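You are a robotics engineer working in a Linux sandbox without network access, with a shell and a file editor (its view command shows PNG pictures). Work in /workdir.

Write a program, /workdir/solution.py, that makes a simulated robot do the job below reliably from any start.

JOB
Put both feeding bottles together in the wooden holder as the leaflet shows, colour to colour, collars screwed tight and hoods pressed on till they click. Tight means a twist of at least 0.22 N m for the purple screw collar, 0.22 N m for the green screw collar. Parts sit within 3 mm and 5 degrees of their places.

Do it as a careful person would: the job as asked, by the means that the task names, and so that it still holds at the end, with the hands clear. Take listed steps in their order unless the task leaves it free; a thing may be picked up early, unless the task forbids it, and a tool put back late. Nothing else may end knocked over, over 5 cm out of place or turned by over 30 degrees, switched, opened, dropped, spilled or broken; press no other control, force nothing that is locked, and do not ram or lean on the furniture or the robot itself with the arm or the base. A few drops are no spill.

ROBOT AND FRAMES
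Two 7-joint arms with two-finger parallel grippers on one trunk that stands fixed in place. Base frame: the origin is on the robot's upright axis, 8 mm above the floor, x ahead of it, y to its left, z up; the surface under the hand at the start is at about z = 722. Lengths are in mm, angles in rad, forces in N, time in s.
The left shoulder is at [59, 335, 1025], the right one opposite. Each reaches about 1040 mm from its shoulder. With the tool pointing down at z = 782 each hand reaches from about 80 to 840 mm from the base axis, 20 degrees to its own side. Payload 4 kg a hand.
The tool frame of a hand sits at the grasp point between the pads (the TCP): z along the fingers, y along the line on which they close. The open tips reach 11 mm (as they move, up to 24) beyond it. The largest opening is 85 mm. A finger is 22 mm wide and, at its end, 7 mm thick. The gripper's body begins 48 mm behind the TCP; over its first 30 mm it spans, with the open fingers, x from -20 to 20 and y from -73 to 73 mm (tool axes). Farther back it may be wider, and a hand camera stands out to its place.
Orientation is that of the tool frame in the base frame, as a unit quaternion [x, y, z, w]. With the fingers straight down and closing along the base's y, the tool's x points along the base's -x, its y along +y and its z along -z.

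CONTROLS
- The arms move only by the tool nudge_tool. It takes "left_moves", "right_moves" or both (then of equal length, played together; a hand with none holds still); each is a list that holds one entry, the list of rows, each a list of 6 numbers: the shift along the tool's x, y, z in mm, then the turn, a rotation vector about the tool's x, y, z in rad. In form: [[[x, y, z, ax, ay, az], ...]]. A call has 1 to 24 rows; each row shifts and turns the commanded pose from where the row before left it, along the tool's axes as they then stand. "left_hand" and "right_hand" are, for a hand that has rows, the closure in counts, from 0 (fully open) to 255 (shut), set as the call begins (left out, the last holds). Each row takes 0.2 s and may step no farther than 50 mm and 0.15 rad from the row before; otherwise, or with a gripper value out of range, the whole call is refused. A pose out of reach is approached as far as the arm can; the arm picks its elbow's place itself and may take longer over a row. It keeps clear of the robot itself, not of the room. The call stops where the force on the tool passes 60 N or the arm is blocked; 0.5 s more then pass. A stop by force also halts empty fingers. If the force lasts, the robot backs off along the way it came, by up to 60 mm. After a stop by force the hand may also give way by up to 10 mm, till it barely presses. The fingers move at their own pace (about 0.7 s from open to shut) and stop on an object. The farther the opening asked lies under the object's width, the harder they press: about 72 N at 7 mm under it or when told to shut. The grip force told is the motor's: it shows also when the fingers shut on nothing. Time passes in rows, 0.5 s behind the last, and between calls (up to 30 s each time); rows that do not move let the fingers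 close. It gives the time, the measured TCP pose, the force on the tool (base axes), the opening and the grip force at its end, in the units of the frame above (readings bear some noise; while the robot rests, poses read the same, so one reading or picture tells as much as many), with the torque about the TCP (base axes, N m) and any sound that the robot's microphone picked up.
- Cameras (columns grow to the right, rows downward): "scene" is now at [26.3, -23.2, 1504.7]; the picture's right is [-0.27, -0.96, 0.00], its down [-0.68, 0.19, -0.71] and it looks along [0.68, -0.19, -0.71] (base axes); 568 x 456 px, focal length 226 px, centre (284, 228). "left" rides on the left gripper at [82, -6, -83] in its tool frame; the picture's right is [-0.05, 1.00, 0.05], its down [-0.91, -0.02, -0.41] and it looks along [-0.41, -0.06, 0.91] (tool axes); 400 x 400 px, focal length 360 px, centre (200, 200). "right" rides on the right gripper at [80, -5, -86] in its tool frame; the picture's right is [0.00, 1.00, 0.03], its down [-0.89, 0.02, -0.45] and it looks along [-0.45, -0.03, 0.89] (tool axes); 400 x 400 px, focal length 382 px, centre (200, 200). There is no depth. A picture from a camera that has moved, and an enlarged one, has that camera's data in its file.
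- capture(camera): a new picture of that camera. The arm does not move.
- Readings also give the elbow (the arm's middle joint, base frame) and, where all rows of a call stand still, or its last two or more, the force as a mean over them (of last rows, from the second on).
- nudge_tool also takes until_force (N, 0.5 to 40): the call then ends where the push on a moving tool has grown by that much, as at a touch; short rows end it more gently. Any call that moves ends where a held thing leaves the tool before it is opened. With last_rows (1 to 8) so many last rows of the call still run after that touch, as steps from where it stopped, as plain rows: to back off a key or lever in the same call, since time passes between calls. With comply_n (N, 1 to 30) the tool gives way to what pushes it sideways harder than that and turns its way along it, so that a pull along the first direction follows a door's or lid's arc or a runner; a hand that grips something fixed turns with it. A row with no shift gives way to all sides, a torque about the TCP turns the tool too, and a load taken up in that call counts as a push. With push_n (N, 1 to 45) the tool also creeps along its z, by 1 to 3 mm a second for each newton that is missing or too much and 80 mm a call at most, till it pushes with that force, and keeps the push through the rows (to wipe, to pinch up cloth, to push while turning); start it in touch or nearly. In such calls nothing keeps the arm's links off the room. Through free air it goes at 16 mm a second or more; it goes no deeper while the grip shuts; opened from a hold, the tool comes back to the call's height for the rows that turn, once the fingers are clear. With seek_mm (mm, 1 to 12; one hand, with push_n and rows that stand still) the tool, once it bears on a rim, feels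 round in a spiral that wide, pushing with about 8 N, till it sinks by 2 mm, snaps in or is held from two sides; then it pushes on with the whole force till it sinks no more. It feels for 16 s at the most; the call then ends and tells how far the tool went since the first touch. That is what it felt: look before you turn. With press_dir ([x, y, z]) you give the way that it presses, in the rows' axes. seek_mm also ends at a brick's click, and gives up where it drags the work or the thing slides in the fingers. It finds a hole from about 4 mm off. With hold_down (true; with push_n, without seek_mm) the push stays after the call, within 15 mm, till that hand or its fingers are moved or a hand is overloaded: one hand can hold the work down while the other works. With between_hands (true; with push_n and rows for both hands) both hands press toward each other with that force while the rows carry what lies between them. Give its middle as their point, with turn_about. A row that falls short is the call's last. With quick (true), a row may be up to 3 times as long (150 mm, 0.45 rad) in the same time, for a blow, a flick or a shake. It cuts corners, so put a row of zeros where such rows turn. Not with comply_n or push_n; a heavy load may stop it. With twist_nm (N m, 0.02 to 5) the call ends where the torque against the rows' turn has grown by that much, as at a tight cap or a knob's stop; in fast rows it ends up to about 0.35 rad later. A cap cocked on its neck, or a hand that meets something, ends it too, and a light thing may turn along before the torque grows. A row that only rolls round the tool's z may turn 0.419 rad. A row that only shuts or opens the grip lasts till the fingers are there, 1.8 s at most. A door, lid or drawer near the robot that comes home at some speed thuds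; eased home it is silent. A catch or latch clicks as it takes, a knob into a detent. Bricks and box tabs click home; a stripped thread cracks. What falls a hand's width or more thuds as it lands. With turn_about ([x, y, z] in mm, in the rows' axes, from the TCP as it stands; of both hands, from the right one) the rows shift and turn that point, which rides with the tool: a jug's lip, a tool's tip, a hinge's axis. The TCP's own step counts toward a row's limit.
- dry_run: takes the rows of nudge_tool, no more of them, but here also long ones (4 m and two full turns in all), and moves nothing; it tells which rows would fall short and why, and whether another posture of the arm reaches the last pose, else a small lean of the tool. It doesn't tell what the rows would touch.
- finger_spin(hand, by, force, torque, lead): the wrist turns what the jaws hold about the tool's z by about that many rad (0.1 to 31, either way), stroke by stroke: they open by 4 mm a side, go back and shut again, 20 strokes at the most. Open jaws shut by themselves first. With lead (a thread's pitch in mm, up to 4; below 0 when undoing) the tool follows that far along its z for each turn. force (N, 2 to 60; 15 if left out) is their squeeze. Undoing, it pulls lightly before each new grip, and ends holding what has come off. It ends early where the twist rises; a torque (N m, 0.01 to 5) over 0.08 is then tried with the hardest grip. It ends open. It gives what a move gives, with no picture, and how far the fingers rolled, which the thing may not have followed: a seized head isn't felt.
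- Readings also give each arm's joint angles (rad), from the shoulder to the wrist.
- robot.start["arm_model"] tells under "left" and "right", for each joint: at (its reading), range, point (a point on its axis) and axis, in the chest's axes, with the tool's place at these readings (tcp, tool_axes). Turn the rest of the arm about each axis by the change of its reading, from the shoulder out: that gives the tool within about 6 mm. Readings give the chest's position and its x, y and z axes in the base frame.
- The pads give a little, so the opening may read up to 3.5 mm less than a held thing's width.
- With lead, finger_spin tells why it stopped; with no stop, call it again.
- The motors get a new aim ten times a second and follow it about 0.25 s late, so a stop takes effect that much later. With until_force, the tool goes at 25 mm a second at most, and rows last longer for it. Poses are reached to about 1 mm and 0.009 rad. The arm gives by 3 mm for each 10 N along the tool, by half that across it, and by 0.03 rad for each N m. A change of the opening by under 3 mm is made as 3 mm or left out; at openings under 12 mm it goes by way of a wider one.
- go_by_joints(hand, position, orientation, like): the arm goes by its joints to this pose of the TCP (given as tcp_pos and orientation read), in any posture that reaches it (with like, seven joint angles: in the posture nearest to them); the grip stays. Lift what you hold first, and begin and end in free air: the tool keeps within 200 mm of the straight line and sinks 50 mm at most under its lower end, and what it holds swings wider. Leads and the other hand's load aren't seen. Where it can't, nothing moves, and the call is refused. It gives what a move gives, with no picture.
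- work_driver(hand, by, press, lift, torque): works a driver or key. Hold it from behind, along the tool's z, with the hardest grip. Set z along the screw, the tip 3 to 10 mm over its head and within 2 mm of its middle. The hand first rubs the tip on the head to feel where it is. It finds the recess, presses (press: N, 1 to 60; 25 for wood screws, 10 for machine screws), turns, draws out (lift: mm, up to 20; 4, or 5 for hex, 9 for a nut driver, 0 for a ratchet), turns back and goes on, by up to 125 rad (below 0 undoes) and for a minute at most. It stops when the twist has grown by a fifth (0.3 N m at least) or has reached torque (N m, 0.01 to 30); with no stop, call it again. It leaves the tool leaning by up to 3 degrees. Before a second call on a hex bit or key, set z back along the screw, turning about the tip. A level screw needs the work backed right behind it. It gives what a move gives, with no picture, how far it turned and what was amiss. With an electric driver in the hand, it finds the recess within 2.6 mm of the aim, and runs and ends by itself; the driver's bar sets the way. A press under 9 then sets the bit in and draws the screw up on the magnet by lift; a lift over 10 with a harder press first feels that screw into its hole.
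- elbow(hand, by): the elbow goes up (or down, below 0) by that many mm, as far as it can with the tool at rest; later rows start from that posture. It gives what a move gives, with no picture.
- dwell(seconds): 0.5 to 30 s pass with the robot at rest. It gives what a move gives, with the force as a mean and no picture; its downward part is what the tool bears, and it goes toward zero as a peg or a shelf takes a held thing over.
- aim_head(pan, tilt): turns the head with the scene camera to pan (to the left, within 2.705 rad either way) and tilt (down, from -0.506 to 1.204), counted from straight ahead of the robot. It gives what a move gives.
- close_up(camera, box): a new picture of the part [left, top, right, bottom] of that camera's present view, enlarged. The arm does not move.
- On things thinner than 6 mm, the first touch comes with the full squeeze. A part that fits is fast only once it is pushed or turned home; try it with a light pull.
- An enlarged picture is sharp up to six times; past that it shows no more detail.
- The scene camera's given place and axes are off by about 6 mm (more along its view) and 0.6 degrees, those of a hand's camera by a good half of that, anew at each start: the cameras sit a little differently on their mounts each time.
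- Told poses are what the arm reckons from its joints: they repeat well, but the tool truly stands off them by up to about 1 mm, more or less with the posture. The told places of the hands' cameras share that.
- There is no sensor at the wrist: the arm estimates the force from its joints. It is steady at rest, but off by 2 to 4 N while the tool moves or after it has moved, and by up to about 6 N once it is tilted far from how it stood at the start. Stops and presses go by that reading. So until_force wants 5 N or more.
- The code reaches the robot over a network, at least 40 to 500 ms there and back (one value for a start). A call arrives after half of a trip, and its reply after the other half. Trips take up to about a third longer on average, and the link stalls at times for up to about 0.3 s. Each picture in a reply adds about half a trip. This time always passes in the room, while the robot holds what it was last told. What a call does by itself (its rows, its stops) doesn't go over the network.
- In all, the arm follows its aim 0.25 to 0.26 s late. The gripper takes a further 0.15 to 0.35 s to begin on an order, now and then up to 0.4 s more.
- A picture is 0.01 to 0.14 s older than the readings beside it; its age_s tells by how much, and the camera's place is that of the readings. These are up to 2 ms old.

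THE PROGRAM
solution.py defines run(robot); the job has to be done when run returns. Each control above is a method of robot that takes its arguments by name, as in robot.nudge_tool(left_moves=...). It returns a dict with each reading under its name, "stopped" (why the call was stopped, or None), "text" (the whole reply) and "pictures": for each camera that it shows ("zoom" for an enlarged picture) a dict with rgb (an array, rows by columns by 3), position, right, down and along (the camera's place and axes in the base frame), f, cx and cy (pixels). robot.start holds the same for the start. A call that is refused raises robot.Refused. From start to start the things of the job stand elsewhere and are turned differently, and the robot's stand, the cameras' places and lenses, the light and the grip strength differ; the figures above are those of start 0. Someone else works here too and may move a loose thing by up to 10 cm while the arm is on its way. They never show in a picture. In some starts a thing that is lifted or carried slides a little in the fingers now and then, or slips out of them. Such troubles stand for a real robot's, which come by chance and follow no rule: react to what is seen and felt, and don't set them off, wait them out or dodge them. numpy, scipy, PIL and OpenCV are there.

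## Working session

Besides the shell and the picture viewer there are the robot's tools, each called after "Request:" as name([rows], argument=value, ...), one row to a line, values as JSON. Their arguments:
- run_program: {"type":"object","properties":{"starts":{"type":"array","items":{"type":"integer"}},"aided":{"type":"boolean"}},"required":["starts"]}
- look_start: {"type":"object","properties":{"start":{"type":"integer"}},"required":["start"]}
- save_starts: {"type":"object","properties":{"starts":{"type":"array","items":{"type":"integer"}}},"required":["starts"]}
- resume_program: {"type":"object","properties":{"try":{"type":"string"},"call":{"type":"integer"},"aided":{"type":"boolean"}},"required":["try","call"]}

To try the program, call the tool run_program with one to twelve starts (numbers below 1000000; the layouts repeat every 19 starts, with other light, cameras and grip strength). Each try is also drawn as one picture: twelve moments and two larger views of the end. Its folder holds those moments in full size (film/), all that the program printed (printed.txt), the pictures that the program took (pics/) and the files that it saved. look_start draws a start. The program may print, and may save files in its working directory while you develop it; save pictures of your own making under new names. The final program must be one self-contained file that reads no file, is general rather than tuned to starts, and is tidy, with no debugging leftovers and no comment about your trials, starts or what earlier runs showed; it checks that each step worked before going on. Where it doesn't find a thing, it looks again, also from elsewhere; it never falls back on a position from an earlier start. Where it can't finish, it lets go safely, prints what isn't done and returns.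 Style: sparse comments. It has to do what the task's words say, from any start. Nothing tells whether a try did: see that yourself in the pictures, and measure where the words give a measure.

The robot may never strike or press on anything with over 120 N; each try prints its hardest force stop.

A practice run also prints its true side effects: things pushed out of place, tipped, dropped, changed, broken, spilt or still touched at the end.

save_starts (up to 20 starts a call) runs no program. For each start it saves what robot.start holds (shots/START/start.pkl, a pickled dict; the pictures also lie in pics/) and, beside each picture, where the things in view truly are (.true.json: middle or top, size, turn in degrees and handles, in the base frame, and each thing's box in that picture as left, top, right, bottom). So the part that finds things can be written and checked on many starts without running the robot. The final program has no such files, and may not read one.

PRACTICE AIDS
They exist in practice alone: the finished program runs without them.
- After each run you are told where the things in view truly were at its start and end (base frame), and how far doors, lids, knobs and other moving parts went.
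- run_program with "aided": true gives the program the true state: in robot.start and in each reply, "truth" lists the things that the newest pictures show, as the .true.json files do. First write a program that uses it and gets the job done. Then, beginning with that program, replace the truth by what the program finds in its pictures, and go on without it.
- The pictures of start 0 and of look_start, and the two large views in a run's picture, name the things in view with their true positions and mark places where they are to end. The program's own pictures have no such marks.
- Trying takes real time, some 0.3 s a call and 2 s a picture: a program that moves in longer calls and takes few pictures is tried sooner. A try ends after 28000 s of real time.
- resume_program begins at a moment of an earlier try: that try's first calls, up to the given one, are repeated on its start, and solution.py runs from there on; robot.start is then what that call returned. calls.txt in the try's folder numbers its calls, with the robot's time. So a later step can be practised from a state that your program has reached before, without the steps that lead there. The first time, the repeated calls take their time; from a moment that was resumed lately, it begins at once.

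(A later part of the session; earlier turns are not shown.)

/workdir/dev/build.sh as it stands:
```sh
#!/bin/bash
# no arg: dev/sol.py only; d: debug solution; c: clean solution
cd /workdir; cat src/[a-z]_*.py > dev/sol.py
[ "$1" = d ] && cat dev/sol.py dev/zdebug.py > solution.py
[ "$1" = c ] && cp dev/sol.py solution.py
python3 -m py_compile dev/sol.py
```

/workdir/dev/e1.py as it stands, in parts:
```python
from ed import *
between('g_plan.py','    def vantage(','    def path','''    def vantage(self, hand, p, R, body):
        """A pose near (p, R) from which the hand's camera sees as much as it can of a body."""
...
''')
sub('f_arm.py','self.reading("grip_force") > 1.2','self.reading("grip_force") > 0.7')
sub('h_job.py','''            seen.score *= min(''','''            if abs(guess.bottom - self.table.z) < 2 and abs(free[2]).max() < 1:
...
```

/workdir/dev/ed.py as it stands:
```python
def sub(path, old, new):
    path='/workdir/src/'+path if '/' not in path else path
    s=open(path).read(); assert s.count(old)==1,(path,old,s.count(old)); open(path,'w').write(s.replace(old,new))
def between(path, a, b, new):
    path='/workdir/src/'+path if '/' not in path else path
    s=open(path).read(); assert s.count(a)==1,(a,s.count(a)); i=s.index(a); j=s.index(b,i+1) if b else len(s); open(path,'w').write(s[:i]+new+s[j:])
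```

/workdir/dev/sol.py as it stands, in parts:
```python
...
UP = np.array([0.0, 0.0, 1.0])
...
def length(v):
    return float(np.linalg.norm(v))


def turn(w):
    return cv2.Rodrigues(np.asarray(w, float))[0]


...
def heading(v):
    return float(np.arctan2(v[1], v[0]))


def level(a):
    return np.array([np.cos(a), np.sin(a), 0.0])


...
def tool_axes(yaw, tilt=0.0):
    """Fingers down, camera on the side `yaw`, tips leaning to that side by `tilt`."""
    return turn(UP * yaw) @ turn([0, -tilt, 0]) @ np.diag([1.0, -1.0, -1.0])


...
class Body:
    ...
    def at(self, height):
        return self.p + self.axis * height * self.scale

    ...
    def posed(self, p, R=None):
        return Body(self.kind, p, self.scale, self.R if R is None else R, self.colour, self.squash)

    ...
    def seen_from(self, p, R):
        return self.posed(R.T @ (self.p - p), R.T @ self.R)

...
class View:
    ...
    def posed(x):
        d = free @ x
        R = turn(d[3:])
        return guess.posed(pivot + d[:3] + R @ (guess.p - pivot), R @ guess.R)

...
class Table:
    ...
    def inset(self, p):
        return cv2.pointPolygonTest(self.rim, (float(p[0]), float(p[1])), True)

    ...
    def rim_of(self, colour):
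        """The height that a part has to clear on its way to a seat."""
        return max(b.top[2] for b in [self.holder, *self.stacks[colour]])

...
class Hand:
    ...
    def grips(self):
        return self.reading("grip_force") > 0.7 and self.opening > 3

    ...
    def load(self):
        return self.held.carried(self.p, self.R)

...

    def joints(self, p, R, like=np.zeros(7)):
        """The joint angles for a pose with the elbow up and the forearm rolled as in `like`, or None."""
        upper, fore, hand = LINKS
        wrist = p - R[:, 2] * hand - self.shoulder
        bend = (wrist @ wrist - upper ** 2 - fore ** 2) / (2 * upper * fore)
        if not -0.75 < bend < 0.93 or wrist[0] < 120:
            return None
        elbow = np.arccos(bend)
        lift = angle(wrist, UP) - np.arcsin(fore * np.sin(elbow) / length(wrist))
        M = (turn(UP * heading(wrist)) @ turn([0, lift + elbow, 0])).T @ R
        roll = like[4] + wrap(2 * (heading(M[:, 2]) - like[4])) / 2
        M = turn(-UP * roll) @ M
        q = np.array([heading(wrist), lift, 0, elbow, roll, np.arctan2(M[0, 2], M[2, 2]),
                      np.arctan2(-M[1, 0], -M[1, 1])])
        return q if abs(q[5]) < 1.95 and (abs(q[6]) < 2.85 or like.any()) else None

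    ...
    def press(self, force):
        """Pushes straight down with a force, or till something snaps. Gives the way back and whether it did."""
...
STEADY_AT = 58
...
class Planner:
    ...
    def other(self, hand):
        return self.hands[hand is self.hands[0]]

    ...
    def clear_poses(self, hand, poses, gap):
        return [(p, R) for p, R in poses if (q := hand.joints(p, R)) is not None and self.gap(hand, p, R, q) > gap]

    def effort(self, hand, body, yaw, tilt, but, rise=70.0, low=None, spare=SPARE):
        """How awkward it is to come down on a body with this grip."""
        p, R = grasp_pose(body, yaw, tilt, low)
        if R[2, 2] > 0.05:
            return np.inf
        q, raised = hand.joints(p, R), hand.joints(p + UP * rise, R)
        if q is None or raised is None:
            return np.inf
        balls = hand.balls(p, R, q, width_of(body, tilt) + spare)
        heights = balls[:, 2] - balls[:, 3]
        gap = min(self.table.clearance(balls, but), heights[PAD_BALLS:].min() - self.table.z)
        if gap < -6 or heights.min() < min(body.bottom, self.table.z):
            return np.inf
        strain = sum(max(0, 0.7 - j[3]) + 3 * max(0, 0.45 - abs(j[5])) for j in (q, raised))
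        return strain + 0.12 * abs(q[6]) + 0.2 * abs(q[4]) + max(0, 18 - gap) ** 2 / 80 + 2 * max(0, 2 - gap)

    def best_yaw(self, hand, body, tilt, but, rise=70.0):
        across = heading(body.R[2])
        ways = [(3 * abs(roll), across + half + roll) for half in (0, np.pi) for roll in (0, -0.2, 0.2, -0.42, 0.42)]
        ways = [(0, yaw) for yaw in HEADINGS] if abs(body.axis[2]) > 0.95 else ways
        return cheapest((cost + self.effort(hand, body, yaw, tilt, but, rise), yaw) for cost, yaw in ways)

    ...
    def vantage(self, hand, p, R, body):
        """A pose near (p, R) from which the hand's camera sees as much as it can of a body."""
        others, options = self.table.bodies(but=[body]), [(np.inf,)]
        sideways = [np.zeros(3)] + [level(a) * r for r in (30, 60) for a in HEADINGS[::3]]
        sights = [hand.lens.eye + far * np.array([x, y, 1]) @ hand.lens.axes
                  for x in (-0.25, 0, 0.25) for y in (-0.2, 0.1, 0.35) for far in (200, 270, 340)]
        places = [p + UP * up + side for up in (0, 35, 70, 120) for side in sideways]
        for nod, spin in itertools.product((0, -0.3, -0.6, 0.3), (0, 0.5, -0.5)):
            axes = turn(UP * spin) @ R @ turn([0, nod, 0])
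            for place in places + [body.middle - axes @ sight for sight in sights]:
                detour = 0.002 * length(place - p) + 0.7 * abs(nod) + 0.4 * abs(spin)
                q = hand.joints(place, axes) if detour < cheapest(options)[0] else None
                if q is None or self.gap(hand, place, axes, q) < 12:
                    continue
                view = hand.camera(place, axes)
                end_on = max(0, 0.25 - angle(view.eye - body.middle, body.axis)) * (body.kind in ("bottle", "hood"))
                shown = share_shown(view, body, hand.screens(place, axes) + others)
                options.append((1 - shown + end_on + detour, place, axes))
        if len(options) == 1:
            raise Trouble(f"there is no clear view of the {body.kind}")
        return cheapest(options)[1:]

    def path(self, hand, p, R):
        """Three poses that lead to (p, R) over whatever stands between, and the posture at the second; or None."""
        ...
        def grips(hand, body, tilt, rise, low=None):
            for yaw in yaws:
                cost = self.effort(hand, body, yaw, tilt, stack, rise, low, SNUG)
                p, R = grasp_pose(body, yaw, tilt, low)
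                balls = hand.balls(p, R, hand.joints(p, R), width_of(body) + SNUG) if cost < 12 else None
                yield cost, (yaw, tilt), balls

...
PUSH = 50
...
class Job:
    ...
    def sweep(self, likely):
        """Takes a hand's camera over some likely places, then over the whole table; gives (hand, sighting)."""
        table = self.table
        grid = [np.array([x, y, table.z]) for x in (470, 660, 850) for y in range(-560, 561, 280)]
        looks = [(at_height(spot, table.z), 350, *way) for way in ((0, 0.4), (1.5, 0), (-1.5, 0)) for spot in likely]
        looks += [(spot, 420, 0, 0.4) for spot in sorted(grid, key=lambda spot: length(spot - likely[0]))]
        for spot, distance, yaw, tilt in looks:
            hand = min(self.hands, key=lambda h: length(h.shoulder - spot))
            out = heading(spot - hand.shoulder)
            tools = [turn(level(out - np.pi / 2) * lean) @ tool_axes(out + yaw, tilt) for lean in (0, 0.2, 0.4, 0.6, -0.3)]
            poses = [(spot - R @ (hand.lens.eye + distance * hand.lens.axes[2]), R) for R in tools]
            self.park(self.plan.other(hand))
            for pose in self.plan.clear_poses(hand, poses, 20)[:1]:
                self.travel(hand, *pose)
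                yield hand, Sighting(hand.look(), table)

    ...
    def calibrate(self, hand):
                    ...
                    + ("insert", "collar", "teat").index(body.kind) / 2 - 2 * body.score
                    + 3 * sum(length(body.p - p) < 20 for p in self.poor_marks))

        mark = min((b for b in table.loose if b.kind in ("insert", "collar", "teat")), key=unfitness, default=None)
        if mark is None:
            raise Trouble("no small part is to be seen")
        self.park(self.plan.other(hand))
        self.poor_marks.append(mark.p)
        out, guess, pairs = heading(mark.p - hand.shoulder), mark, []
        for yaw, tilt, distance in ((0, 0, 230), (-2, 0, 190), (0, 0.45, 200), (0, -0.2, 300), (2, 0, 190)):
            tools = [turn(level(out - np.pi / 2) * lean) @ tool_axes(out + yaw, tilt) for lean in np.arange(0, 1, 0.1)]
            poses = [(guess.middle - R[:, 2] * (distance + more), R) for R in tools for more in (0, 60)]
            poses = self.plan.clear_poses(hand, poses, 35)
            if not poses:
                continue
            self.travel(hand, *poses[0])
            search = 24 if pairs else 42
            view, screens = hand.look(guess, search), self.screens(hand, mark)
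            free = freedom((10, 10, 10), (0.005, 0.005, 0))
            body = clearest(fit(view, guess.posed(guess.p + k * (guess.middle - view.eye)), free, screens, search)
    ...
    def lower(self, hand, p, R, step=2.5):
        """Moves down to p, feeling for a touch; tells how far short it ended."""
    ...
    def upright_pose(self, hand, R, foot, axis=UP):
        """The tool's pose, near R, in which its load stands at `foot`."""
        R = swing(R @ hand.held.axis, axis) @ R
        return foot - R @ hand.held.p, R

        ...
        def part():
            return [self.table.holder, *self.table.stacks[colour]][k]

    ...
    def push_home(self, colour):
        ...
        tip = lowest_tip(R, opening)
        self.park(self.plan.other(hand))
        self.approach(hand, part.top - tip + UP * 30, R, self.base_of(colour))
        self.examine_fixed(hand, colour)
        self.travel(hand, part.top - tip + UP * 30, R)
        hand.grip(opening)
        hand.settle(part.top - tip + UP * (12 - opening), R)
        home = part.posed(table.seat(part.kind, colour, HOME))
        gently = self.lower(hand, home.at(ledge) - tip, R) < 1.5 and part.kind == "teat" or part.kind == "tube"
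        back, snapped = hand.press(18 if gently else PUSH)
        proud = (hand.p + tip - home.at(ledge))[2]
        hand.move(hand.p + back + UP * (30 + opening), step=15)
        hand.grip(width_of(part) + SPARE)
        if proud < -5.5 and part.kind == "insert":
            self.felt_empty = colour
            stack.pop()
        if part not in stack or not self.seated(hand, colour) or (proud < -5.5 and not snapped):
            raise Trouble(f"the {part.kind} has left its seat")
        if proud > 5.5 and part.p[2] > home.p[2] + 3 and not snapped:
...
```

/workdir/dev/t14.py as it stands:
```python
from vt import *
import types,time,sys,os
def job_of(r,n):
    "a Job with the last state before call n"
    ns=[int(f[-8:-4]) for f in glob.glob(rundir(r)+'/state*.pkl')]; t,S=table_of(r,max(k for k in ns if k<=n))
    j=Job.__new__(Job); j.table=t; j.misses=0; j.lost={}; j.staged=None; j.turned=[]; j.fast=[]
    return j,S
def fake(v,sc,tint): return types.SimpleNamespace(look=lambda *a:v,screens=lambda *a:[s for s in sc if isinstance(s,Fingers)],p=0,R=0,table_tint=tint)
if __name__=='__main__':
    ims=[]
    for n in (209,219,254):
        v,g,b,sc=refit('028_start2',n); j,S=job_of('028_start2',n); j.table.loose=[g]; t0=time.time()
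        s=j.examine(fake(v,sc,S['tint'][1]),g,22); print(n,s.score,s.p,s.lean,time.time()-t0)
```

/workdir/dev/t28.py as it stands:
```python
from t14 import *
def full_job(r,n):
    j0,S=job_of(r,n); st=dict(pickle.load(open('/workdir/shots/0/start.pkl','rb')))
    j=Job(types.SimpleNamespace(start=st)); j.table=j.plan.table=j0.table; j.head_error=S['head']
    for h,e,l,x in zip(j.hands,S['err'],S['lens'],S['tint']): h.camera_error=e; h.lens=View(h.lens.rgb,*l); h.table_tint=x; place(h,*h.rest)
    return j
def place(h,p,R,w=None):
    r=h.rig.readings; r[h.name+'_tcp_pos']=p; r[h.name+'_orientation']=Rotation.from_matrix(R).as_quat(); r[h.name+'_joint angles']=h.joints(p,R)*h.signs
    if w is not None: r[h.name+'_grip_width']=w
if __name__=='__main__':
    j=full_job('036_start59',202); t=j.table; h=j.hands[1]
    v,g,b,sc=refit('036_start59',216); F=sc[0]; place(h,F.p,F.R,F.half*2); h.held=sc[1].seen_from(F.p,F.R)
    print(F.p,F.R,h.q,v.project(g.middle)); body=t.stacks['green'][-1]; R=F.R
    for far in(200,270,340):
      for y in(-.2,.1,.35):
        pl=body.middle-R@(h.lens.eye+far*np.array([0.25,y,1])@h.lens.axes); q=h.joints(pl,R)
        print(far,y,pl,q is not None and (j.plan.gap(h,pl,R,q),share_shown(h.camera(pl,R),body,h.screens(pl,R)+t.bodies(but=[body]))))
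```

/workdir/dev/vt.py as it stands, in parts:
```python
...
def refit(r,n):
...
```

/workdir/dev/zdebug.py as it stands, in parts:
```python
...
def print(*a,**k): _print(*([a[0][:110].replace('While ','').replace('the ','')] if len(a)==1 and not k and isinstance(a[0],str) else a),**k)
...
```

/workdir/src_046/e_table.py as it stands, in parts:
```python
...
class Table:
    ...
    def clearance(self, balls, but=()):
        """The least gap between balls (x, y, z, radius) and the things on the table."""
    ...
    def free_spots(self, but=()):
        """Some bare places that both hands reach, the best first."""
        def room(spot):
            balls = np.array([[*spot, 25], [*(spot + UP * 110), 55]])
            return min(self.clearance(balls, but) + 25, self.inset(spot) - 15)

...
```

View /workdir/dev/m.png

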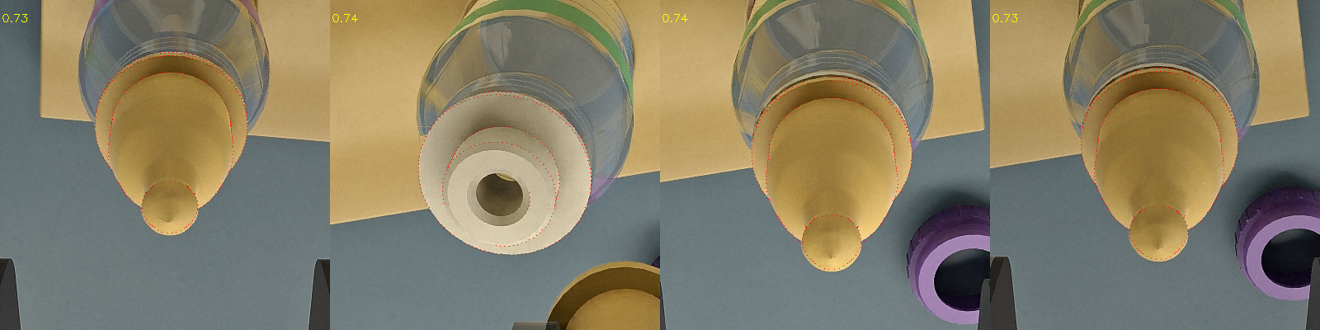

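```bash
cd /workdir/dev; cat > t52.py <<'E'
from t28 import *
r='047_start226'
j=full_job(r,334); t=j.table; L,h=j.hands; P=j.plan
v,g,b,sc=refit(r,334); F=sc[0]; place(h,F.p,F.R,F.half*2); h.held=b.seen_from(F.p,F.R)
t.loose=[x for x in t.loose if x.kind!='tube']
seat=t.seat('tube','green'); rim=t.rim_of('green'); st=t.stacks['green']
c,yaw=P.best_yaw(h,h.held.posed(seat,np.eye(3)),h.load_tilt,st,rim+45-seat[2]); print(c,yaw,h.load_tilt,h.q)
for R0 in (tool_axes(yaw,h.load_tilt),h.R):
    p,R=j.upright_pose(h,R0,seat); print(p,R[:,2],heading(np.cross(UP,R[:,1])),[h.joints(p+UP*u,R) for u in (0,rim+20-seat[2])], P.path(h,p+UP*(rim+20-seat[2]),R) is not None)
E
python3 t52.py
```

```text
0.052154083454554634 6.021385919380436 1.4110983772224714 [ 0.29  0.34  0.    2.39  0.73 -0.77 -0.3 ]
[ 628.56 -414.57  892.29] [ 0.95 -0.26 -0.16] -0.2617993877991503 [array([-0.02,  1.02,  0.  ,  2.4 ,  0.24, -1.68,  0.06]), None] False
[ 628.54 -414.64  892.29] [ 0.95 -0.25 -0.16] -0.2587281413315392 [array([-0.03,  1.02,  0.  ,  2.4 ,  0.23, -1.68,  0.06]), None] False
```

```bash
cd /workdir/dev; python3 -c "
import pickle
s=pickle.load(open('/workdir/shots/0/start.pkl','rb'))
m=s['arm_model']['right']
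print([j['range'] for j in (m['joints'] if 'joints' in m else m)])
"; python3 -c "
import numpy as np
for e in (2.3,2.35,2.38,2.42,2.47,2.5): print(e,np.sqrt(420.8**2+314.4**2+2*420.8*314.4*np.cos(e)))"
```

```text
2.3 315.6327048870871
2.35 299.971322779814
2.38 290.55060158888665
2.42 277.97671181963364
2.47 262.2660770514523
2.5 252.85997790111483Traceback (most recent call last):
  File "<string>", line 5, in <module>
    print([j['range'] for j in (m['joints'] if 'joints' in m else m)])
           ~^^^^^^^^^
TypeError: string indices must be integers, not 'str'
```

```bash
cd /workdir/dev; python3 -c "
import pickle
s=pickle.load(open('/workdir/shots/0/start.pkl','rb'))
m=s['arm_model']['right']
print(str(m)[:900])
"
```

```text
{'at': [-0.45047, 0.59568, -1.15035, 1.49592, 0.54699, 1.40028, 2.41623], 'range': [[-3.05433, 3.05433], [-2.19911, 2.19911], [-3.05433, 3.05433], [0.03491, 2.53073], [-3.05433, 3.05433], [-2.04204, 2.04204], [-3.05433, 3.05433]], 'point': [[60.0, -330.0, -128.4], [57.7, -334.8, 0.0], [161.1, -392.0, 174.2], [264.2, -438.9, 351.6], [414.7, -298.0, 320.1], [492.7, -228.6, 302.5], [493.1, -228.2, 135.0]], 'axis': [[0.0, 0.0, 1.0], [0.4354, 0.9002, 0.0], [-0.505, 0.2443, -0.8278], [-0.5026, 0.6965, 0.5121], [-0.7375, -0.6545, 0.1665], [-0.6639, 0.7478, -0.0009], [-0.003, -0.0015, 1.0]], 'slides': [False, False, False, False, False, False, False], 'tcp': [493.5, -228.0, -7.0], 'tool_axes': [[-1.0, -0.0007, -0.003], [-0.0007, 1.0, 0.0015], [0.003, 0.0015, -1.0]]}
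```

```bash
cd /workdir/dev; cat > /tmp/e.py <<'E'
from ed import *
sub('f_arm.py','if not -0.75 < bend < 0.93','if not -0.78 < bend < 0.93')
sub('g_plan.py','''        strain = sum(max(0, 0.7 - j[3]) + 3 * max(0, 0.45 - abs(j[5])) for j in (q, raised))''',
'''        strain = sum(max(0, 0.7 - j[3], 10 * (j[3] - 2.35)) + 3 * max(0, 0.45 - abs(j[5])) for j in (q, raised))''')
sub('g_plan.py','''                detour = 0.002 * length(place - p) + 0.7 * abs(nod) + 0.4 * abs(spin)
''','''                near_edge = max(0, min(110, self.table.inset(p)) - self.table.inset(place)) if hand.held else 0
                detour = 0.002 * (length(place - p) + near_edge) + 0.7 * abs(nod) + 0.4 * abs(spin)
''')
E
PYTHONPATH=. python3 /tmp/e.py && ./build.sh; python3 t52.py; cd ..; awk 'length>120{print FILENAME": "FNR": "$0}' src/*.py; python3 -m pyflakes dev/sol.py 2>&1 | head
```

```text
0.15363297578774787 5.759586531581287 1.4110983772224714 [ 0.29  0.34  0.    2.39  0.73 -0.77 -0.3 ]
[ 630.66 -409.43  892.29] [ 0.85 -0.49 -0.16] -0.5235987755982994 [array([ 0.23,  1.  ,  0.  ,  2.27,  0.75, -1.5 ,  0.08]), array([ 0.23,  0.66,  0.  ,  2.3 ,  0.79, -1.28, -0.13])] True
[ 628.54 -414.64  892.29] [ 0.95 -0.25 -0.16] -0.2587281413315392 [array([-0.03,  1.02,  0.  ,  2.4 ,  0.23, -1.68,  0.06]), array([-0.03,  0.64,  0.  ,  2.43,  0.24, -1.34, -0.02])] True
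src/g_plan.py: 220:             holds = [g for tilt in (1.1, 1.25, 1.4, 1.55) for g in grips(self.other(hand), bottle, tilt, 130, STEADY_AT)]
src/h_job.py: 185:             tools = [turn(level(out - np.pi / 2) * lean) @ tool_axes(out + yaw, tilt) for lean in (0, 0.2, 0.4, 0.6, -0.3)]
src/h_job.py: 705:             if hand.joints(p, R) is not None and self.plan.clear_poses(hand, [over], 25) and self.plan.path(hand, *over):
python3.13: No module named pyflakes
```

```bash
cd /workdir; cat src/b_shapes.py
```

```text
# ---------------------------------------------------------------- shapes

class Lathe:
    """A solid of revolution. Its (r, z) profile runs up the outside and down the inside."""

    def __init__(self, outer, inner=(), rings=(), paint=None):
        self.profile = np.array(list(outer) + list(inner), float)
        self.outer = np.array(outer, float)
        self.rings = rings
        self.radius, self.height = self.outer.max(axis=0)
        self.paint = np.array(paint or [*self.profile, outer[0]], float)
        self.solid = np.zeros((int(self.height * 8) + 3, int(self.radius * 8) + 3), np.uint8)
        cv2.fillPoly(self.solid, [np.round(self.profile * 8).astype(np.int32)], 1)
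        self.solid = cv2.erode(self.solid, np.ones((3, 3), np.uint8)).astype(bool)
        self.solid[0] = False

    def hides(self, points, eye):
        """Which of the points (own frame) the solid hides from the eye."""
        way = unit(eye - points)
        middle = np.sum((UP * self.height / 2 - points) * way, axis=1)
        span = np.hypot(self.radius, self.height / 2)
        first, last = np.maximum(middle - span, 0.4), np.maximum(middle + span, 0.5)
        steps = first[:, None] + (last - first)[:, None] * np.linspace(0, 1, 70) ** 1.5
        q = points[:, None] + way[:, None] * steps[..., None]
        r = np.minimum(np.hypot(q[..., 0], q[..., 1]) * 8 + 0.5, self.solid.shape[1] - 1).astype(int)
        z = np.clip(q[..., 2] * 8 + 0.5, 0, self.solid.shape[0] - 1).astype(int)
        return self.solid[z, r].any(axis=1)

    def edges(self, eye, gap):
        """Points and tangents of the outlines and creases that the eye (own frame) sees."""
        rho, azimuth = max(np.hypot(eye[0], eye[1]), 1e-3), heading(eye)
        corners = self.profile
        sides = np.roll(corners, -1, axis=0) - corners
        normals = unit(sides[:, ::-1] * [1, -1])
        found = []

        def circle(r, z, before, after):
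            a = np.linspace(0, 2 * np.pi, max(8, int(2 * np.pi * r / gap)), endpoint=False)
            sight = np.stack([rho * np.cos(a) - r, np.full_like(a, eye[2] - z)], axis=1)
            f0, f1 = sight @ before > 0, sight @ after > 0
            sharp = before @ after < 0.75 or before is after
            a = a[(f0 != f1) | (f0 & f1 & sharp)] + azimuth
            zero = np.zeros_like(a)
            found.append(np.stack([r * np.cos(a), r * np.sin(a), z + zero, -np.sin(a), np.cos(a), zero], axis=1))

        for i, ((r, z), side, normal) in enumerate(zip(corners, sides, normals)):
            if r > 0.5:
                circle(r, z, normals[i - 1], normal)
            if abs(normal[0]) < 1e-3 or max(r, r + side[0]) < 0.5:
                continue
            c = (r * normal[0] - normal[1] * (eye[2] - z)) / (normal[0] * rho)
            if abs(c) < 1:
                n = max(1, int(round(length(side) / gap)))
                rz = corners[i] + side * ((np.arange(n) + 0.5) / n)[:, None]
                for a in (azimuth + np.arccos(c), azimuth - np.arccos(c)):
                    lift = np.array([level(a), UP])
                    found.append(np.hstack([rz @ lift, np.tile(unit(side) @ lift, (n, 1))]))
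        wall = np.array([1.0, 0.0])
        for r, z in self.rings:
            circle(r, z, wall, wall)
        found = np.vstack(found)
        found = found[~self.hides(found[:, :3], eye)]
        return found[:, :3], found[:, 3:]

    def patches(self, painted=False):
        """Quadrilaterals that cover the surface, or its coloured part."""
        rz = self.paint if painted else np.vstack([self.profile, self.profile[0]])
        a = np.linspace(0, 2 * np.pi, 17)
        grid = np.stack([np.outer(rz[:, 0], np.cos(a)), np.outer(rz[:, 0], np.sin(a)),
                         np.outer(rz[:, 1], np.ones_like(a))], axis=-1)
        return np.stack([grid[:-1, :-1], grid[1:, :-1], grid[1:, 1:], grid[:-1, 1:]], axis=2).reshape(-1, 4, 3)

    def distance(self, q):
        """A rough distance of points (own frame) from the solid."""
        z = np.clip(q[..., 2], 0, self.height)
        widest = np.maximum.accumulate(self.outer[::-1, 0])[::-1]
        out = np.hypot(q[..., 0], q[..., 1]) - np.interp(z - 4, self.outer[:, 1], widest)
        over = np.maximum(q[..., 2] - self.height, -q[..., 2])
        return np.hypot(np.maximum(out, 0), np.maximum(over, 0)) + np.minimum(np.maximum(out, over), 0)


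class Block:
    """A block with two round holes in its top, on its x axis."""

    def __init__(self, size, pitch, bore, floor):
        self.half = np.array(size[:2]) / 2
        self.height, self.pitch, self.bore, self.floor = size[2], pitch, bore, floor
        self.radius, self.profile = length(self.half), np.array([[0, 0], [0, self.height]])
        self.top = np.array([[*(self.half * k), self.height] for k in ((1, 1), (-1, 1), (-1, -1), (1, -1))])

    def hides(self, points, eye):
        way = eye - points
        on_top = points + way * ((self.height - points[:, 2]) / way[:, 2])[:, None]
        q = points[:, None] + (on_top - points)[:, None] * np.linspace(0.1, 1, 8)[:, None]
        return (points[:, 2] < self.height - 0.1) & (abs(q[..., :2]) < self.half).all(axis=2).any(axis=1)

    def edges(self, eye, gap):
        points, tangents = [], []
        for a, b in zip(self.top, np.roll(self.top, -1, axis=0)):
            f = np.linspace(0.05, 0.95, int(length(b - a) / gap / 2))[:, None]
            points.append(a + (b - a) * f)
            tangents.append(unit(b - a) + 0 * f)
        a = np.linspace(0, 2 * np.pi, int(2 * np.pi * self.bore / gap), endpoint=False)
        for x in (-self.pitch, self.pitch):
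            points.append(np.stack([x + self.bore * np.cos(a), self.bore * np.sin(a), self.height + 0 * a], axis=1))
            tangents.append(np.stack([-np.sin(a), np.cos(a), 0 * a], axis=1))
        return np.vstack(points), np.vstack(tangents)

    def patches(self, painted=False):
        top, foot = self.top, self.top * [1, 1, 0]
        return np.array([top[::-1]] + [[top[i - 1], top[i], foot[i], foot[i - 1]] for i in range(4)])

    def distance(self, q):
        return box_distance(q, np.array([*-self.half, 0]), np.array([*self.half, self.height]))


def box_distance(q, low, high):
    d = np.maximum(low - q, q - high)
    return np.linalg.norm(np.maximum(d, 0), axis=-1) + np.minimum(d.max(axis=-1), 0)


SHAPES = {
    "holder": Block((190, 86, 36), pitch=51, bore=27.2, floor=10),
    "stand": Block((90, 60, 36), pitch=25, bore=5.7, floor=6),
    "bottle": Lathe([(0, 0), (23, 0), (26, 3), (26, 90), (17, 108), (17, 122)],
                    [(15.4, 122), (15.4, 108), (24.4, 2.5), (0, 2.5)],
                    rings=[(26, 70), (26, 86)], paint=[(26, 70), (26, 86)]),
    "insert": Lathe([(4.6, 0), (13.5, 0), (14.5, 1), (14.5, 8), (17.8, 8), (17.8, 10), (11.2, 10), (11.2, 19),
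                     (10, 20)], [(6.2, 20), (4.6, 18.4)]),
    "tube": Lathe([(2, 0), (3.2, 0), (4.2, 2), (4.2, 90), (7.5, 90), (7.5, 99), (6.5, 100)], [(2, 100)]),
    "teat": Lathe([(12, 0), (17.8, 0), (17.8, 2.2), (13.9, 2.2), (13.8, 16), (11.3, 24), (5.5, 31), (4.3, 37),
                   (5.5, 40.5), (4, 44), (0, 46)], [(0, 30), (10, 22)]),
    "collar": Lathe([(19.5, 0), (23.6, 0), (23.6, 12), (21.2, 12), (21.2, 18), (20.2, 19)],
                    [(14.2, 19), (14.2, 16.5), (19.5, 16.5)]),
    "hood": Lathe([(22, 0), (24, 0), (24, 37), (14, 52), (10, 53.6), (0, 54)], [(0, 52), (22, 36)],
                  rings=[(24, 4)]),
}


class Body:
    """A shape at a place: `p` is the middle of its foot, the columns of `R` are its axes."""

    def __init__(self, kind, p, scale, R=None, colour=None, squash=1.0):
        self.kind, self.colour, self.scale, self.squash = kind, colour, scale, squash
        self.shape = SHAPES[kind]
        self.p = np.array(p, float)
        self.R = np.eye(3) if R is None else R
        self.stretch = scale * np.array([1, squash, 1])
        self.score = 0.0

    @property
    def sort(self):
        return self.kind, self.colour

    @property
    def axis(self):
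        return self.R[:, 2]

    @property
    def lean(self):
        return angle(self.axis, UP)

    @property
    def middle(self):
        return self.at(self.shape.height / 2)

    @property
    def top(self):
        return self.at(self.shape.height)

    @property
    def span(self):
        """The radius of a ball round the middle that holds the body."""
        return self.scale * np.hypot(self.shape.radius, self.shape.height / 2)

    @property
    def surface(self):
        return self.world(self.shape.patches()).reshape(-1, 3)

    @property
    def bottom(self):
        r, z = self.shape.profile.T * self.scale
        return self.p[2] + (z * self.axis[2] - r * length(self.axis[:2])).min()

    def at(self, height):
        return self.p + self.axis * height * self.scale

    def local(self, points):
        return (points - self.p) @ self.R / self.stretch

    def world(self, points):
        return (points * self.stretch) @ self.R.T + self.p

    def posed(self, p, R=None):
        return Body(self.kind, p, self.scale, self.R if R is None else R, self.colour, self.squash)

    def turned(self, R, pivot):
        return self.posed(pivot + R @ (self.p - pivot), R @ self.R)

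    def resting(self, z):
        """This body, raised or lowered till it touches the level z."""
        return self.posed(self.p + UP * (z - self.bottom))

    def carried(self, p, R):
        """This body, given in a frame at (p, R), in the base frame."""
        return self.posed(p + R @ self.p, R @ self.R)

    def seen_from(self, p, R):
        return self.posed(R.T @ (self.p - p), R.T @ self.R)

    def hides(self, points, eye):
        way = unit(eye - points)
        near = np.linalg.norm(np.cross(self.middle - points, way), axis=1) < self.span
        near[near] = self.shape.hides(self.local(points[near]), self.local(eye))
        return near

    def distance(self, points):
        return self.shape.distance(self.local(points)) * self.scale

    def edges(self, eye, gap):
        points, tangents = self.shape.edges(self.local(eye), gap)
        return self.world(points), unit(tangents * self.stretch) @ self.R.T

    def hole(self, sign):
        """The middle of the floor of one of a block's holes."""
        return self.world(np.array([sign * self.shape.pitch, 0, self.shape.floor]))


class Fingers:
    """The finger pads and their links, as far as they show in a hand camera."""

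    def __init__(self, p, R, opening):
        self.p, self.R, self.half, self.tip = p, R, opening / 2, tip_reach(opening)

    def hides(self, points, eye):
        q, e = (points - self.p) @ self.R, (eye - self.p) @ self.R
        hidden = np.zeros(len(q), bool)
        boxes = [([-12, self.half - 0.8, -60], [12, self.half + 9, self.tip + 1]),
                 ([-9, self.half + 7, -60], [9, self.half + 17, self.tip - 5]),
                 ([-20, self.half - 3, -90], [20, self.half + 34, self.tip - 37])]
        for (low, high), side in itertools.product(boxes, (1, -1)):
            a = q * [1, side, 1]
            way = e * [1, side, 1] - a + 1e-9
            t0, t1 = (low - a) / way, (high - a) / way
            hidden |= np.maximum(np.minimum(t0, t1).max(axis=1), 0) < np.maximum(t0, t1).min(axis=1)
        return hidden
```

```bash
cd /workdir/dev; cat > /tmp/e.py <<'E'
from ed import *
sub('g_plan.py','''            holds = [g for tilt in (1.1, 1.25, 1.4, 1.55) for g in grips(self.other(hand), bottle, tilt, 130, STEADY_AT)]
''','''            helper = self.other(hand)
            holds = [g for tilt in (1.1, 1.25, 1.4, 1.55) for g in grips(helper, bottle, tilt, 130, STEADY_AT)]
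''')
f='h_job.py'
sub(f,'''            out = heading(spot - hand.shoulder)
            tools = [turn(level(out - np.pi / 2) * lean) @ tool_axes(out + yaw, tilt) for lean in (0, 0.2, 0.4, 0.6, -0.3)]
''','''            tools = [hand.leaning_out(spot, lean, yaw, tilt) for lean in (0, 0.2, 0.4, 0.6, -0.3)]
''')
sub(f,'''        out, guess, pairs = heading(mark.p - hand.shoulder), mark, []
''','''        guess, pairs = mark, []
''')
sub(f,'''            tools = [turn(level(out - np.pi / 2) * lean) @ tool_axes(out + yaw, tilt) for lean in np.arange(0, 1, 0.1)]
''','''            tools = [hand.leaning_out(mark.p, lean, yaw, tilt) for lean in np.arange(0, 1, 0.1)]
''')
sub('f_arm.py','''    def joints(self, p, R, like''','''    def leaning_out(self, place, lean, yaw, tilt):
        """Tool axes that lean from the shoulder toward a place; the yaw counts from that direction."""
        return turn(UP * heading(place - self.shoulder)) @ turn([0, -lean, 0]) @ tool_axes(yaw, tilt)

    def joints(self, p, R, like''')
sub(f,'''            if hand.joints(p, R) is not None and self.plan.clear_poses(hand, [over], 25) and self.plan.path(hand, *over):
''','''            clear = hand.joints(p, R) is not None and self.plan.clear_poses(hand, [over], 25)
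            if clear and self.plan.path(hand, *over):
''')
sub(f,'''        gently = self.lower(hand, home.at(ledge) - tip, R) < 1.5 and part.kind == "teat" or part.kind == "tube"
        back, snapped = hand.press(18 if gently else PUSH)
''','''        short = self.lower(hand, home.at(ledge) - tip, R)
        back, snapped = hand.press(18 if part.kind == "tube" or (part.kind == "teat" and short < 1.5) else PUSH)
''')
E
PYTHONPATH=. python3 /tmp/e.py && ./build.sh; python3 - <<'E'
from sol import *
out,lean,yaw,tilt=.7,.3,1.1,.4
print(abs(turn(level(out-np.pi/2)*lean)@tool_axes(out+yaw,tilt)-turn(UP*out)@turn([0,-lean,0])@tool_axes(yaw,tilt)).max())
import ast,re
s=open('sol.py').read(); T=ast.parse(s)
names=[n.name for n in ast.walk(T) if isinstance(n,(ast.FunctionDef,ast.ClassDef))]+[t.id for n in T.body if isinstance(n,ast.Assign) for t in ast.walk(n.targets[0]) if isinstance(t,ast.Name)]
print([n for n in names if len(re.findall(r'\b%s\b'%n,s))<2])
for f in ast.walk(T):
    if isinstance(f,ast.FunctionDef):
        st={n.id for n in ast.walk(f) if isinstance(n,ast.Name) and isinstance(n.ctx,ast.Store)}|{a.arg for a in f.args.args}
        ld={n.id for n in ast.walk(f) if isinstance(n,ast.Name) and isinstance(n.ctx,ast.Load)}
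        if st-ld-{'_','self'}: print(f.name,st-ld)
E
grep -n "free_spots(" sol.py; awk 'length>120' sol.py
```

```text
2.220446049250313e-16
[]
edges {'eye'}
patches {'painted'}
894:    def free_spots(self, but=()):
1230:        options, spots, stands = [(np.inf, np.inf)], later.table.free_spots()[:5], body.kind != "tube"
2082:        for lean, spot, a in itertools.product(leans, self.table.free_spots()[:10], (0, 0.8, -0.8)):
```

```bash
cd /workdir/dev; cat > /tmp/e.py <<'E'
from ed import *
sub('e_table.py','def free_spots(self, but=()):','def free_spots(self):')
sub('e_table.py','self.clearance(balls, but) + 25','self.clearance(balls) + 25')
E
PYTHONPATH=. python3 /tmp/e.py && ./build.sh d; cd ..; rm -rf src_049; cp -r src src_049; tail -3 solution.py
```

```text
    try: _lo(self)
    finally: fit=f0
Job.look_over=lo
```

Request:
run_program(starts=[300,301,302,303,304,305,306,307], aided=true)

```text
start 300: the program ran to its end; ended at 1083 s after 589 calls; force stops 0; side effects: none; picture: runs/049_start300/film.png
truly, at the start (base frame, mm): bottle holder middle [685.0, -212.0, 752.0], turned -8.0 degrees; purple feeding bottle middle [730.0, -390.0, 798.0], turned -89.0 degrees; vent insert middle [570.0, 210.0, 744.0], turned -151.0 degrees; vent tube middle [702.0, 287.0, 793.0], turned 114.0 degrees; latex teat middle [498.0, -48.0, 758.0], turned -61.0 degrees; green feeding bottle middle [680.0, 33.0, 798.0], turned -33.0 degrees; vent insert middle [546.0, -552.0, 744.0], turned 8.0 degrees; vent tube middle [736.0, 246.0, 793.0], turned -141.0 degrees; latex teat middle [488.0, 251.0, 758.0], turned -15.0 degrees; purple screw collar middle [520.0, -239.0, 743.0], turned -150.0 degrees; purple bottle hood middle [721.0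, -519.0, 762.0], turned -130.0 degrees; green screw collar middle [494.0, -496.0, 743.0], turned -63.0 degrees; green bottle hood middle [575.0, -409.0, 762.0], turned 121.0 degrees
truly, at the end (base frame, mm): bottle holder middle [684.0, -211.0, 752.0], turned -8.0 degrees; purple feeding bottle middle [632.0, -203.0, 808.0], turned -74.0 degrees; vent insert middle [632.0, -203.0, 875.0], turned 177.0 degrees; vent tube middle [632.0, -203.0, 844.0], turned 57.0 degrees; latex teat middle [736.0, -218.0, 900.0], turned -63.0 degrees; green feeding bottle middle [736.0, -218.0, 808.0], turned -34.0 degrees; purple screw collar middle [632.0, -203.0, 871.0], turned -175.0 degrees; purple bottle hood middle [632.0, -203.0, 902.0], turned -101.0 degrees; green screw collar middle [736.0, -218.0, 871.0], turned -134.0 degrees; green bottle hood middle [736.0, -218.0, 902.0], turned 165.0 degrees
Both bottles are put together.
real 1571 cpu 73

start 301: the program ran to its end; ended at 1088 s after 619 calls; force stops 0; side effects: none; picture: runs/049_start301/film.png
truly, at the start (base frame, mm): bottle holder middle [664.0, -116.0, 752.0], turned -77.0 degrees; purple feeding bottle middle [540.0, -469.0, 795.0], turned -5.0 degrees; vent insert middle [524.0, -137.0, 744.0], turned 151.0 degrees; vent tube middle [772.0, 335.0, 790.0], turned -46.0 degrees; latex teat middle [692.0, 93.0, 757.0], turned 142.0 degrees; green feeding bottle middle [931.0, 261.0, 795.0], turned -14.0 degrees; vent insert middle [545.0, -274.0, 744.0], turned 160.0 degrees; vent tube middle [765.0, 285.0, 790.0], turned -14.0 degrees; latex teat middle [643.0, -257.0, 757.0], turned -175.0 degrees; purple screw collar middle [770.0, 132.0, 743.0], turned -123.0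 degrees; purple bottle hood middle [755.0, -335.0, 761.0], turned 32.0 degrees; green screw collar middle [712.0, -439.0, 743.0], turned -167.0 degrees; green bottle hood middle [629.0, 200.0, 761.0], turned 98.0 degrees; tube stand middle [769.0, 310.0, 752.0], turned -98.0 degrees
truly, at the end (base frame, mm): bottle holder middle [664.0, -117.0, 752.0], turned -78.0 degrees; purple feeding bottle middle [653.0, -67.0, 805.0], turned 50.0 degrees; vent tube middle [653.0, -66.0, 839.0], turned -77.0 degrees; latex teat middle [653.0, -67.0, 892.0], turned 129.0 degrees; green feeding bottle middle [676.0, -166.0, 805.0], turned -74.0 degrees; vent tube middle [676.0, -167.0, 839.0], turned -94.0 degrees; purple screw collar middle [653.0, -67.0, 864.0], turned -167.0 degrees; purple bottle hood middle [653.0, -67.0, 894.0], turned 64.0 degrees; green screw collar middle [676.0, -166.0, 864.0], turned -164.0 degrees; green bottle hood middle [676.0, -166.0, 894.0], turned 68.0 degrees
Both bottles are put together.
real 1730 cpu 87

start 302: the program ran to its end; ended at 1146 s after 675 calls; force stops 0; side effects: none; picture: runs/049_start302/film.png
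truly, at the start (base frame, mm): bottle holder middle [681.0, -406.0, 754.0], turned 111.0 degrees; purple feeding bottle middle [807.0, -468.0, 795.0], turned 156.0 degrees; vent insert middle [594.0, 188.0, 746.0], turned -97.0 degrees; vent tube middle [663.0, 118.0, 790.0], turned 113.0 degrees; latex teat middle [500.0, -205.0, 758.0], turned 38.0 degrees; green feeding bottle middle [808.0, 85.0, 795.0], turned 50.0 degrees; vent insert middle [676.0, -89.0, 746.0], turned -50.0 degrees; vent tube middle [674.0, 71.0, 790.0], turned 71.0 degrees; latex teat middle [550.0, 106.0, 758.0], turned -114.0 degrees; purple screw collar middle [539.0, -445.0, 745.0], turned 161.0 degrees; purple bottle hood middle [604.0, 46.0, 762.0], turned -165.0 degrees; green screw collar middle [659.0, -174.0, 745.0], turned -48.0 degrees; green bottle hood middle [589.0, -551.0, 762.0], turned -108.0 degrees; tube stand middle [668.0, 94.0, 754.0], turned -78.0 degrees
truly, at the end (base frame, mm): bottle holder middle [615.0, -333.0, 754.0], turned 86.0 degrees; purple feeding bottle middle [618.0, -284.0, 805.0], turned 167.0 degrees; vent insert middle [618.0, -285.0, 866.0], turned -144.0 degrees; vent tube middle [619.0, -285.0, 837.0], turned 53.0 degrees; latex teat middle [613.0, -382.0, 888.0], turned 17.0 degrees; green feeding bottle middle [612.0, -382.0, 805.0], turned -29.0 degrees; vent insert middle [612.0, -381.0, 866.0], turned -71.0 degrees; vent tube middle [613.0, -382.0, 837.0], turned 38.0 degrees; latex teat middle [619.0, -285.0, 888.0], turned -114.0 degrees; purple screw collar middle [618.0, -284.0, 862.0], turned -151.0 degrees; purple bottle hood middle [618.0, -284.0, 890.0], turned 163.0 degrees; green screw collar middle [612.0, -382.0, 862.0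], turned -128.0 degrees; green bottle hood middle [612.0, -382.0, 890.0], turned -78.0 degrees
bringing holder within reach: fingers met something beside holder
placing green bottle: bottle did not come up with hand
Both bottles are put together.
real 2013 cpu 130

start 303: the program ran to its end; ended at 1028 s after 609 calls; force stops 0; side effects: none; picture: runs/049_start303/film.png
truly, at the start (base frame, mm): bottle holder middle [618.0, 17.0, 751.0], turned 167.0 degrees; purple feeding bottle middle [620.0, -179.0, 796.0], turned -78.0 degrees; vent insert middle [856.0, -96.0, 743.0], turned -163.0 degrees; vent tube middle [745.0, 359.0, 791.0], turned 53.0 degrees; latex teat middle [585.0, 311.0, 756.0], turned -159.0 degrees; green feeding bottle middle [792.0, -6.0, 796.0], turned -16.0 degrees; vent insert middle [585.0, 216.0, 743.0], turned 156.0 degrees; vent tube middle [714.0, 317.0, 791.0], turned 167.0 degrees; latex teat middle [769.0, 114.0, 756.0], turned 0.0 degrees; purple screw collar middle [752.0, -207.0, 742.0], turned -175.0 degrees; purple bottle hood middle [654.0, -101.0, 760.0], turned -59.0 degrees; green screw collar middle [758.0, 470.0, 742.0], turned -178.0 degrees; green bottle hood middle [706.0, 528.0, 760.0], turned -94.0 degrees
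truly, at the end (base frame, mm): bottle holder middle [619.0, 16.0, 751.0], turned 167.0 degrees; purple feeding bottle middle [568.0, 28.0, 807.0], turned -67.0 degrees; vent tube middle [569.0, 27.0, 842.0], turned 18.0 degrees; latex teat middle [568.0, 27.0, 897.0], turned 167.0 degrees; green feeding bottle middle [670.0, 5.0, 807.0], turned -16.0 degrees; vent insert middle [568.0, 27.0, 873.0], turned 138.0 degrees; vent tube middle [671.0, 5.0, 841.0], turned 123.0 degrees; latex teat middle [670.0, 5.0, 897.0], turned -19.0 degrees; purple screw collar middle [568.0, 28.0, 868.0], turned 69.0 degrees; purple bottle hood middle [568.0, 28.0, 899.0], turned -55.0 degrees; green screw collar middle [670.0, 5.0, 868.0], turned 38.0 degrees; green bottle hood middle [670.0, 5.0, 899.0], turned -134.0 degrees
placing teat of purple bottle: teat is not where it was seen
Both bottles are put together.
real 1690 cpu 87

start 304: the program ran to its end; ended at 1093 s after 609 calls; force stops 0; side effects: none; picture: runs/049_start304/film.png
truly, at the start (base frame, mm): bottle holder middle [661.0, -291.0, 740.0], turned -108.0 degrees; purple feeding bottle middle [708.0, -120.0, 781.0], turned -160.0 degrees; vent insert middle [692.0, -547.0, 732.0], turned -44.0 degrees; vent tube middle [711.0, 200.0, 776.0], turned -41.0 degrees; latex teat middle [582.0, -2.0, 745.0], turned -78.0 degrees; green feeding bottle middle [604.0, 222.0, 781.0], turned -10.0 degrees; vent insert middle [531.0, -200.0, 732.0], turned 100.0 degrees; vent tube middle [703.0, 153.0, 776.0], turned 67.0 degrees; latex teat middle [690.0, -6.0, 745.0], turned -16.0 degrees; purple screw collar middle [535.0, 230.0, 732.0], turned -81.0 degrees; purple bottle hood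 middle [526.0, -506.0, 748.0], turned 28.0 degrees; green screw collar middle [581.0, 115.0, 732.0], turned 89.0 degrees; green bottle hood middle [493.0, 96.0, 748.0], turned -167.0 degrees; tube stand middle [707.0, 177.0, 740.0], turned -99.0 degrees
truly, at the end (base frame, mm): bottle holder middle [661.0, -291.0, 740.0], turned -108.0 degrees; purple feeding bottle middle [676.0, -244.0, 791.0], turned 179.0 degrees; vent tube middle [676.0, -244.0, 823.0], turned -91.0 degrees; latex teat middle [676.0, -244.0, 873.0], turned -95.0 degrees; green feeding bottle middle [646.0, -336.0, 791.0], turned -59.0 degrees; vent tube middle [646.0, -336.0, 823.0], turned 3.0 degrees; latex teat middle [646.0, -336.0, 873.0], turned -51.0 degrees; purple screw collar middle [676.0, -244.0, 847.0], turned 121.0 degrees; purple bottle hood middle [676.0, -244.0, 876.0], turned 56.0 degrees; green screw collar middle [646.0, -336.0, 847.0], turned -83.0 degrees; green bottle hood middle [646.0, -336.0, 876.0], turned 149.0 degrees
Both bottles are put together.
real 2094 cpu 73

start 305: the program ran to its end; ended at 1394 s after 778 calls; force stops 0; side effects: none; picture: runs/049_start305/film.png
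truly, at the start (base frame, mm): bottle holder middle [652.0, -223.0, 741.0], turned 103.0 degrees; purple feeding bottle middle [846.0, -485.0, 782.0], turned -159.0 degrees; vent insert middle [539.0, 9.0, 734.0], turned -45.0 degrees; vent tube middle [783.0, 205.0, 777.0], turned -17.0 degrees; latex teat middle [747.0, -266.0, 746.0], turned -39.0 degrees; green feeding bottle middle [636.0, 215.0, 782.0], turned 92.0 degrees; vent insert middle [542.0, -391.0, 734.0], turned 79.0 degrees; vent tube middle [758.0, 165.0, 777.0], turned 129.0 degrees; latex teat middle [498.0, 281.0, 746.0], turned 151.0 degrees; purple screw collar middle [475.0, 73.0, 733.0], turned -77.0 degrees; purple bottle hood middle [656.0, 0.0, 750.0], turned -172.0 degrees; green screw collar middle [462.0, -345.0, 733.0], turned -68.0 degrees; green bottle hood middle [605.0, 347.0, 750.0], turned 25.0 degrees; tube stand middle [771.0, 185.0, 741.0], turned -122.0 degrees
truly, at the end (base frame, mm): bottle holder middle [656.0, -220.0, 741.0], turned 106.0 degrees; purple feeding bottle middle [643.0, -175.0, 792.0], turned -175.0 degrees; vent insert middle [643.0, -175.0, 851.0], turned -37.0 degrees; vent tube middle [643.0, -175.0, 823.0], turned -156.0 degrees; green feeding bottle middle [669.0, -266.0, 792.0], turned 51.0 degrees; vent tube middle [669.0, -266.0, 823.0], turned 111.0 degrees; latex teat middle [643.0, -174.0, 873.0], turned 103.0 degrees; purple screw collar middle [643.0, -175.0, 847.0], turned -42.0 degrees; purple bottle hood middle [643.0, -175.0, 875.0], turned 174.0 degrees; green screw collar middle [669.0, -266.0, 847.0], turned -3.0 degrees; green bottle hood middle [669.0, -266.0, 875.0], turned -29.0 degrees
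placing tube of purple bottle: tube is not in its seat
Both bottles are put together.
real 2236 cpu 138

start 306: the program ran to its end; ended at 1085 s after 653 calls; force stops 0; side effects: none; picture: runs/049_start306/film.png
truly, at the start (base frame, mm): bottle holder middle [701.0, -307.0, 751.0], turned 97.0 degrees; purple feeding bottle middle [500.0, 247.0, 791.0], turned -92.0 degrees; vent insert middle [783.0, 171.0, 743.0], turned 25.0 degrees; vent tube middle [708.0, 346.0, 786.0], turned 176.0 degrees; latex teat middle [537.0, -115.0, 755.0], turned 6.0 degrees; green feeding bottle middle [583.0, -537.0, 791.0], turned 170.0 degrees; vent insert middle [510.0, -38.0, 743.0], turned -46.0 degrees; vent tube middle [707.0, 300.0, 786.0], turned -128.0 degrees; latex teat middle [631.0, -78.0, 755.0], turned -176.0 degrees; purple screw collar middle [628.0, 14.0, 743.0], turned 172.0 degrees; purple bottle hood middle [566.0, 258.0, 759.0], turned 109.0 degrees; green screw collar middle [466.0, -257.0, 743.0], turned -172.0 degrees; green bottle hood middle [676.0, 204.0, 759.0], turned -51.0 degrees; tube stand middle [707.0, 323.0, 751.0], turned -92.0 degrees
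truly, at the end (base frame, mm): bottle holder middle [694.0, -307.0, 751.0], turned 70.0 degrees; purple feeding bottle middle [710.0, -264.0, 800.0], turned -139.0 degrees; vent insert middle [711.0, -263.0, 859.0], turned -49.0 degrees; vent tube middle [711.0, -263.0, 831.0], turned 175.0 degrees; green feeding bottle middle [679.0, -351.0, 800.0], turned -165.0 degrees; vent insert middle [678.0, -351.0, 859.0], turned -75.0 degrees; vent tube middle [678.0, -351.0, 831.0], turned -172.0 degrees; latex teat middle [711.0, -263.0, 880.0], turned 153.0 degrees; purple screw collar middle [710.0, -264.0, 854.0], turned 74.0 degrees; purple bottle hood middle [710.0, -264.0, 882.0], turned 64.0 degrees; green screw collar middle [679.0, -351.0, 854.0], turned 121.0 degrees; green bottle hood middle [679.0, -351.0, 882.0], turned -95.0 degrees
Both bottles are put together.
real 1846 cpu 92

start 307: the program ran to its end; ended at 1588 s after 775 calls; force stops 0; side effects: none; picture: runs/049_start307/film.png
truly, at the start (base frame, mm): bottle holder middle [540.0, -209.0, 749.0], turned -89.0 degrees; purple feeding bottle middle [439.0, -144.0, 795.0], turned 158.0 degrees; vent insert middle [392.0, -377.0, 740.0], turned -158.0 degrees; vent tube middle [770.0, 190.0, 790.0], turned -157.0 degrees; latex teat middle [693.0, -280.0, 754.0], turned -55.0 degrees; green feeding bottle middle [388.0, -501.0, 795.0], turned -64.0 degrees; vent insert middle [384.0, -299.0, 740.0], turned 84.0 degrees; vent tube middle [795.0, 142.0, 790.0], turned 108.0 degrees; latex teat middle [647.0, -508.0, 754.0], turned 162.0 degrees; purple screw collar middle [558.0, 230.0, 740.0], turned -94.0 degrees; purple bottle hood middle [476.0, 56.0, 758.0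], turned -102.0 degrees; green screw collar middle [703.0, -98.0, 740.0], turned 72.0 degrees; green bottle hood middle [636.0, 43.0, 758.0], turned -101.0 degrees; tube stand middle [783.0, 166.0, 749.0], turned -63.0 degrees; leaflet middle [891.0, -153.0, 857.0], turned -104.0 degrees
truly, at the end (base frame, mm): bottle holder middle [540.0, -209.0, 749.0], turned -90.0 degrees; purple feeding bottle middle [540.0, -155.0, 806.0], turned 142.0 degrees; vent tube middle [540.0, -155.0, 841.0], turned 167.0 degrees; green feeding bottle middle [542.0, -263.0, 806.0], turned -27.0 degrees; vent tube middle [541.0, -262.0, 841.0], turned 80.0 degrees; purple screw collar middle [540.0, -155.0, 868.0], turned 133.0 degrees; purple bottle hood middle [540.0, -155.0, 900.0], turned -132.0 degrees; green screw collar middle [542.0, -263.0, 868.0], turned -33.0 degrees; green bottle hood middle [542.0, -263.0, 900.0], turned -118.0 degrees
placing teat of purple bottle: teat did not come up with hand
placing teat of purple bottle: teat did not come up with hand
placing teat of purple bottle: teat did not come up with hand
placing teat of green bottle: teat did not come up with hand
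placing teat of green bottle: teat did not come up with hand
Both bottles are put together.
real 2219 cpu 186
```

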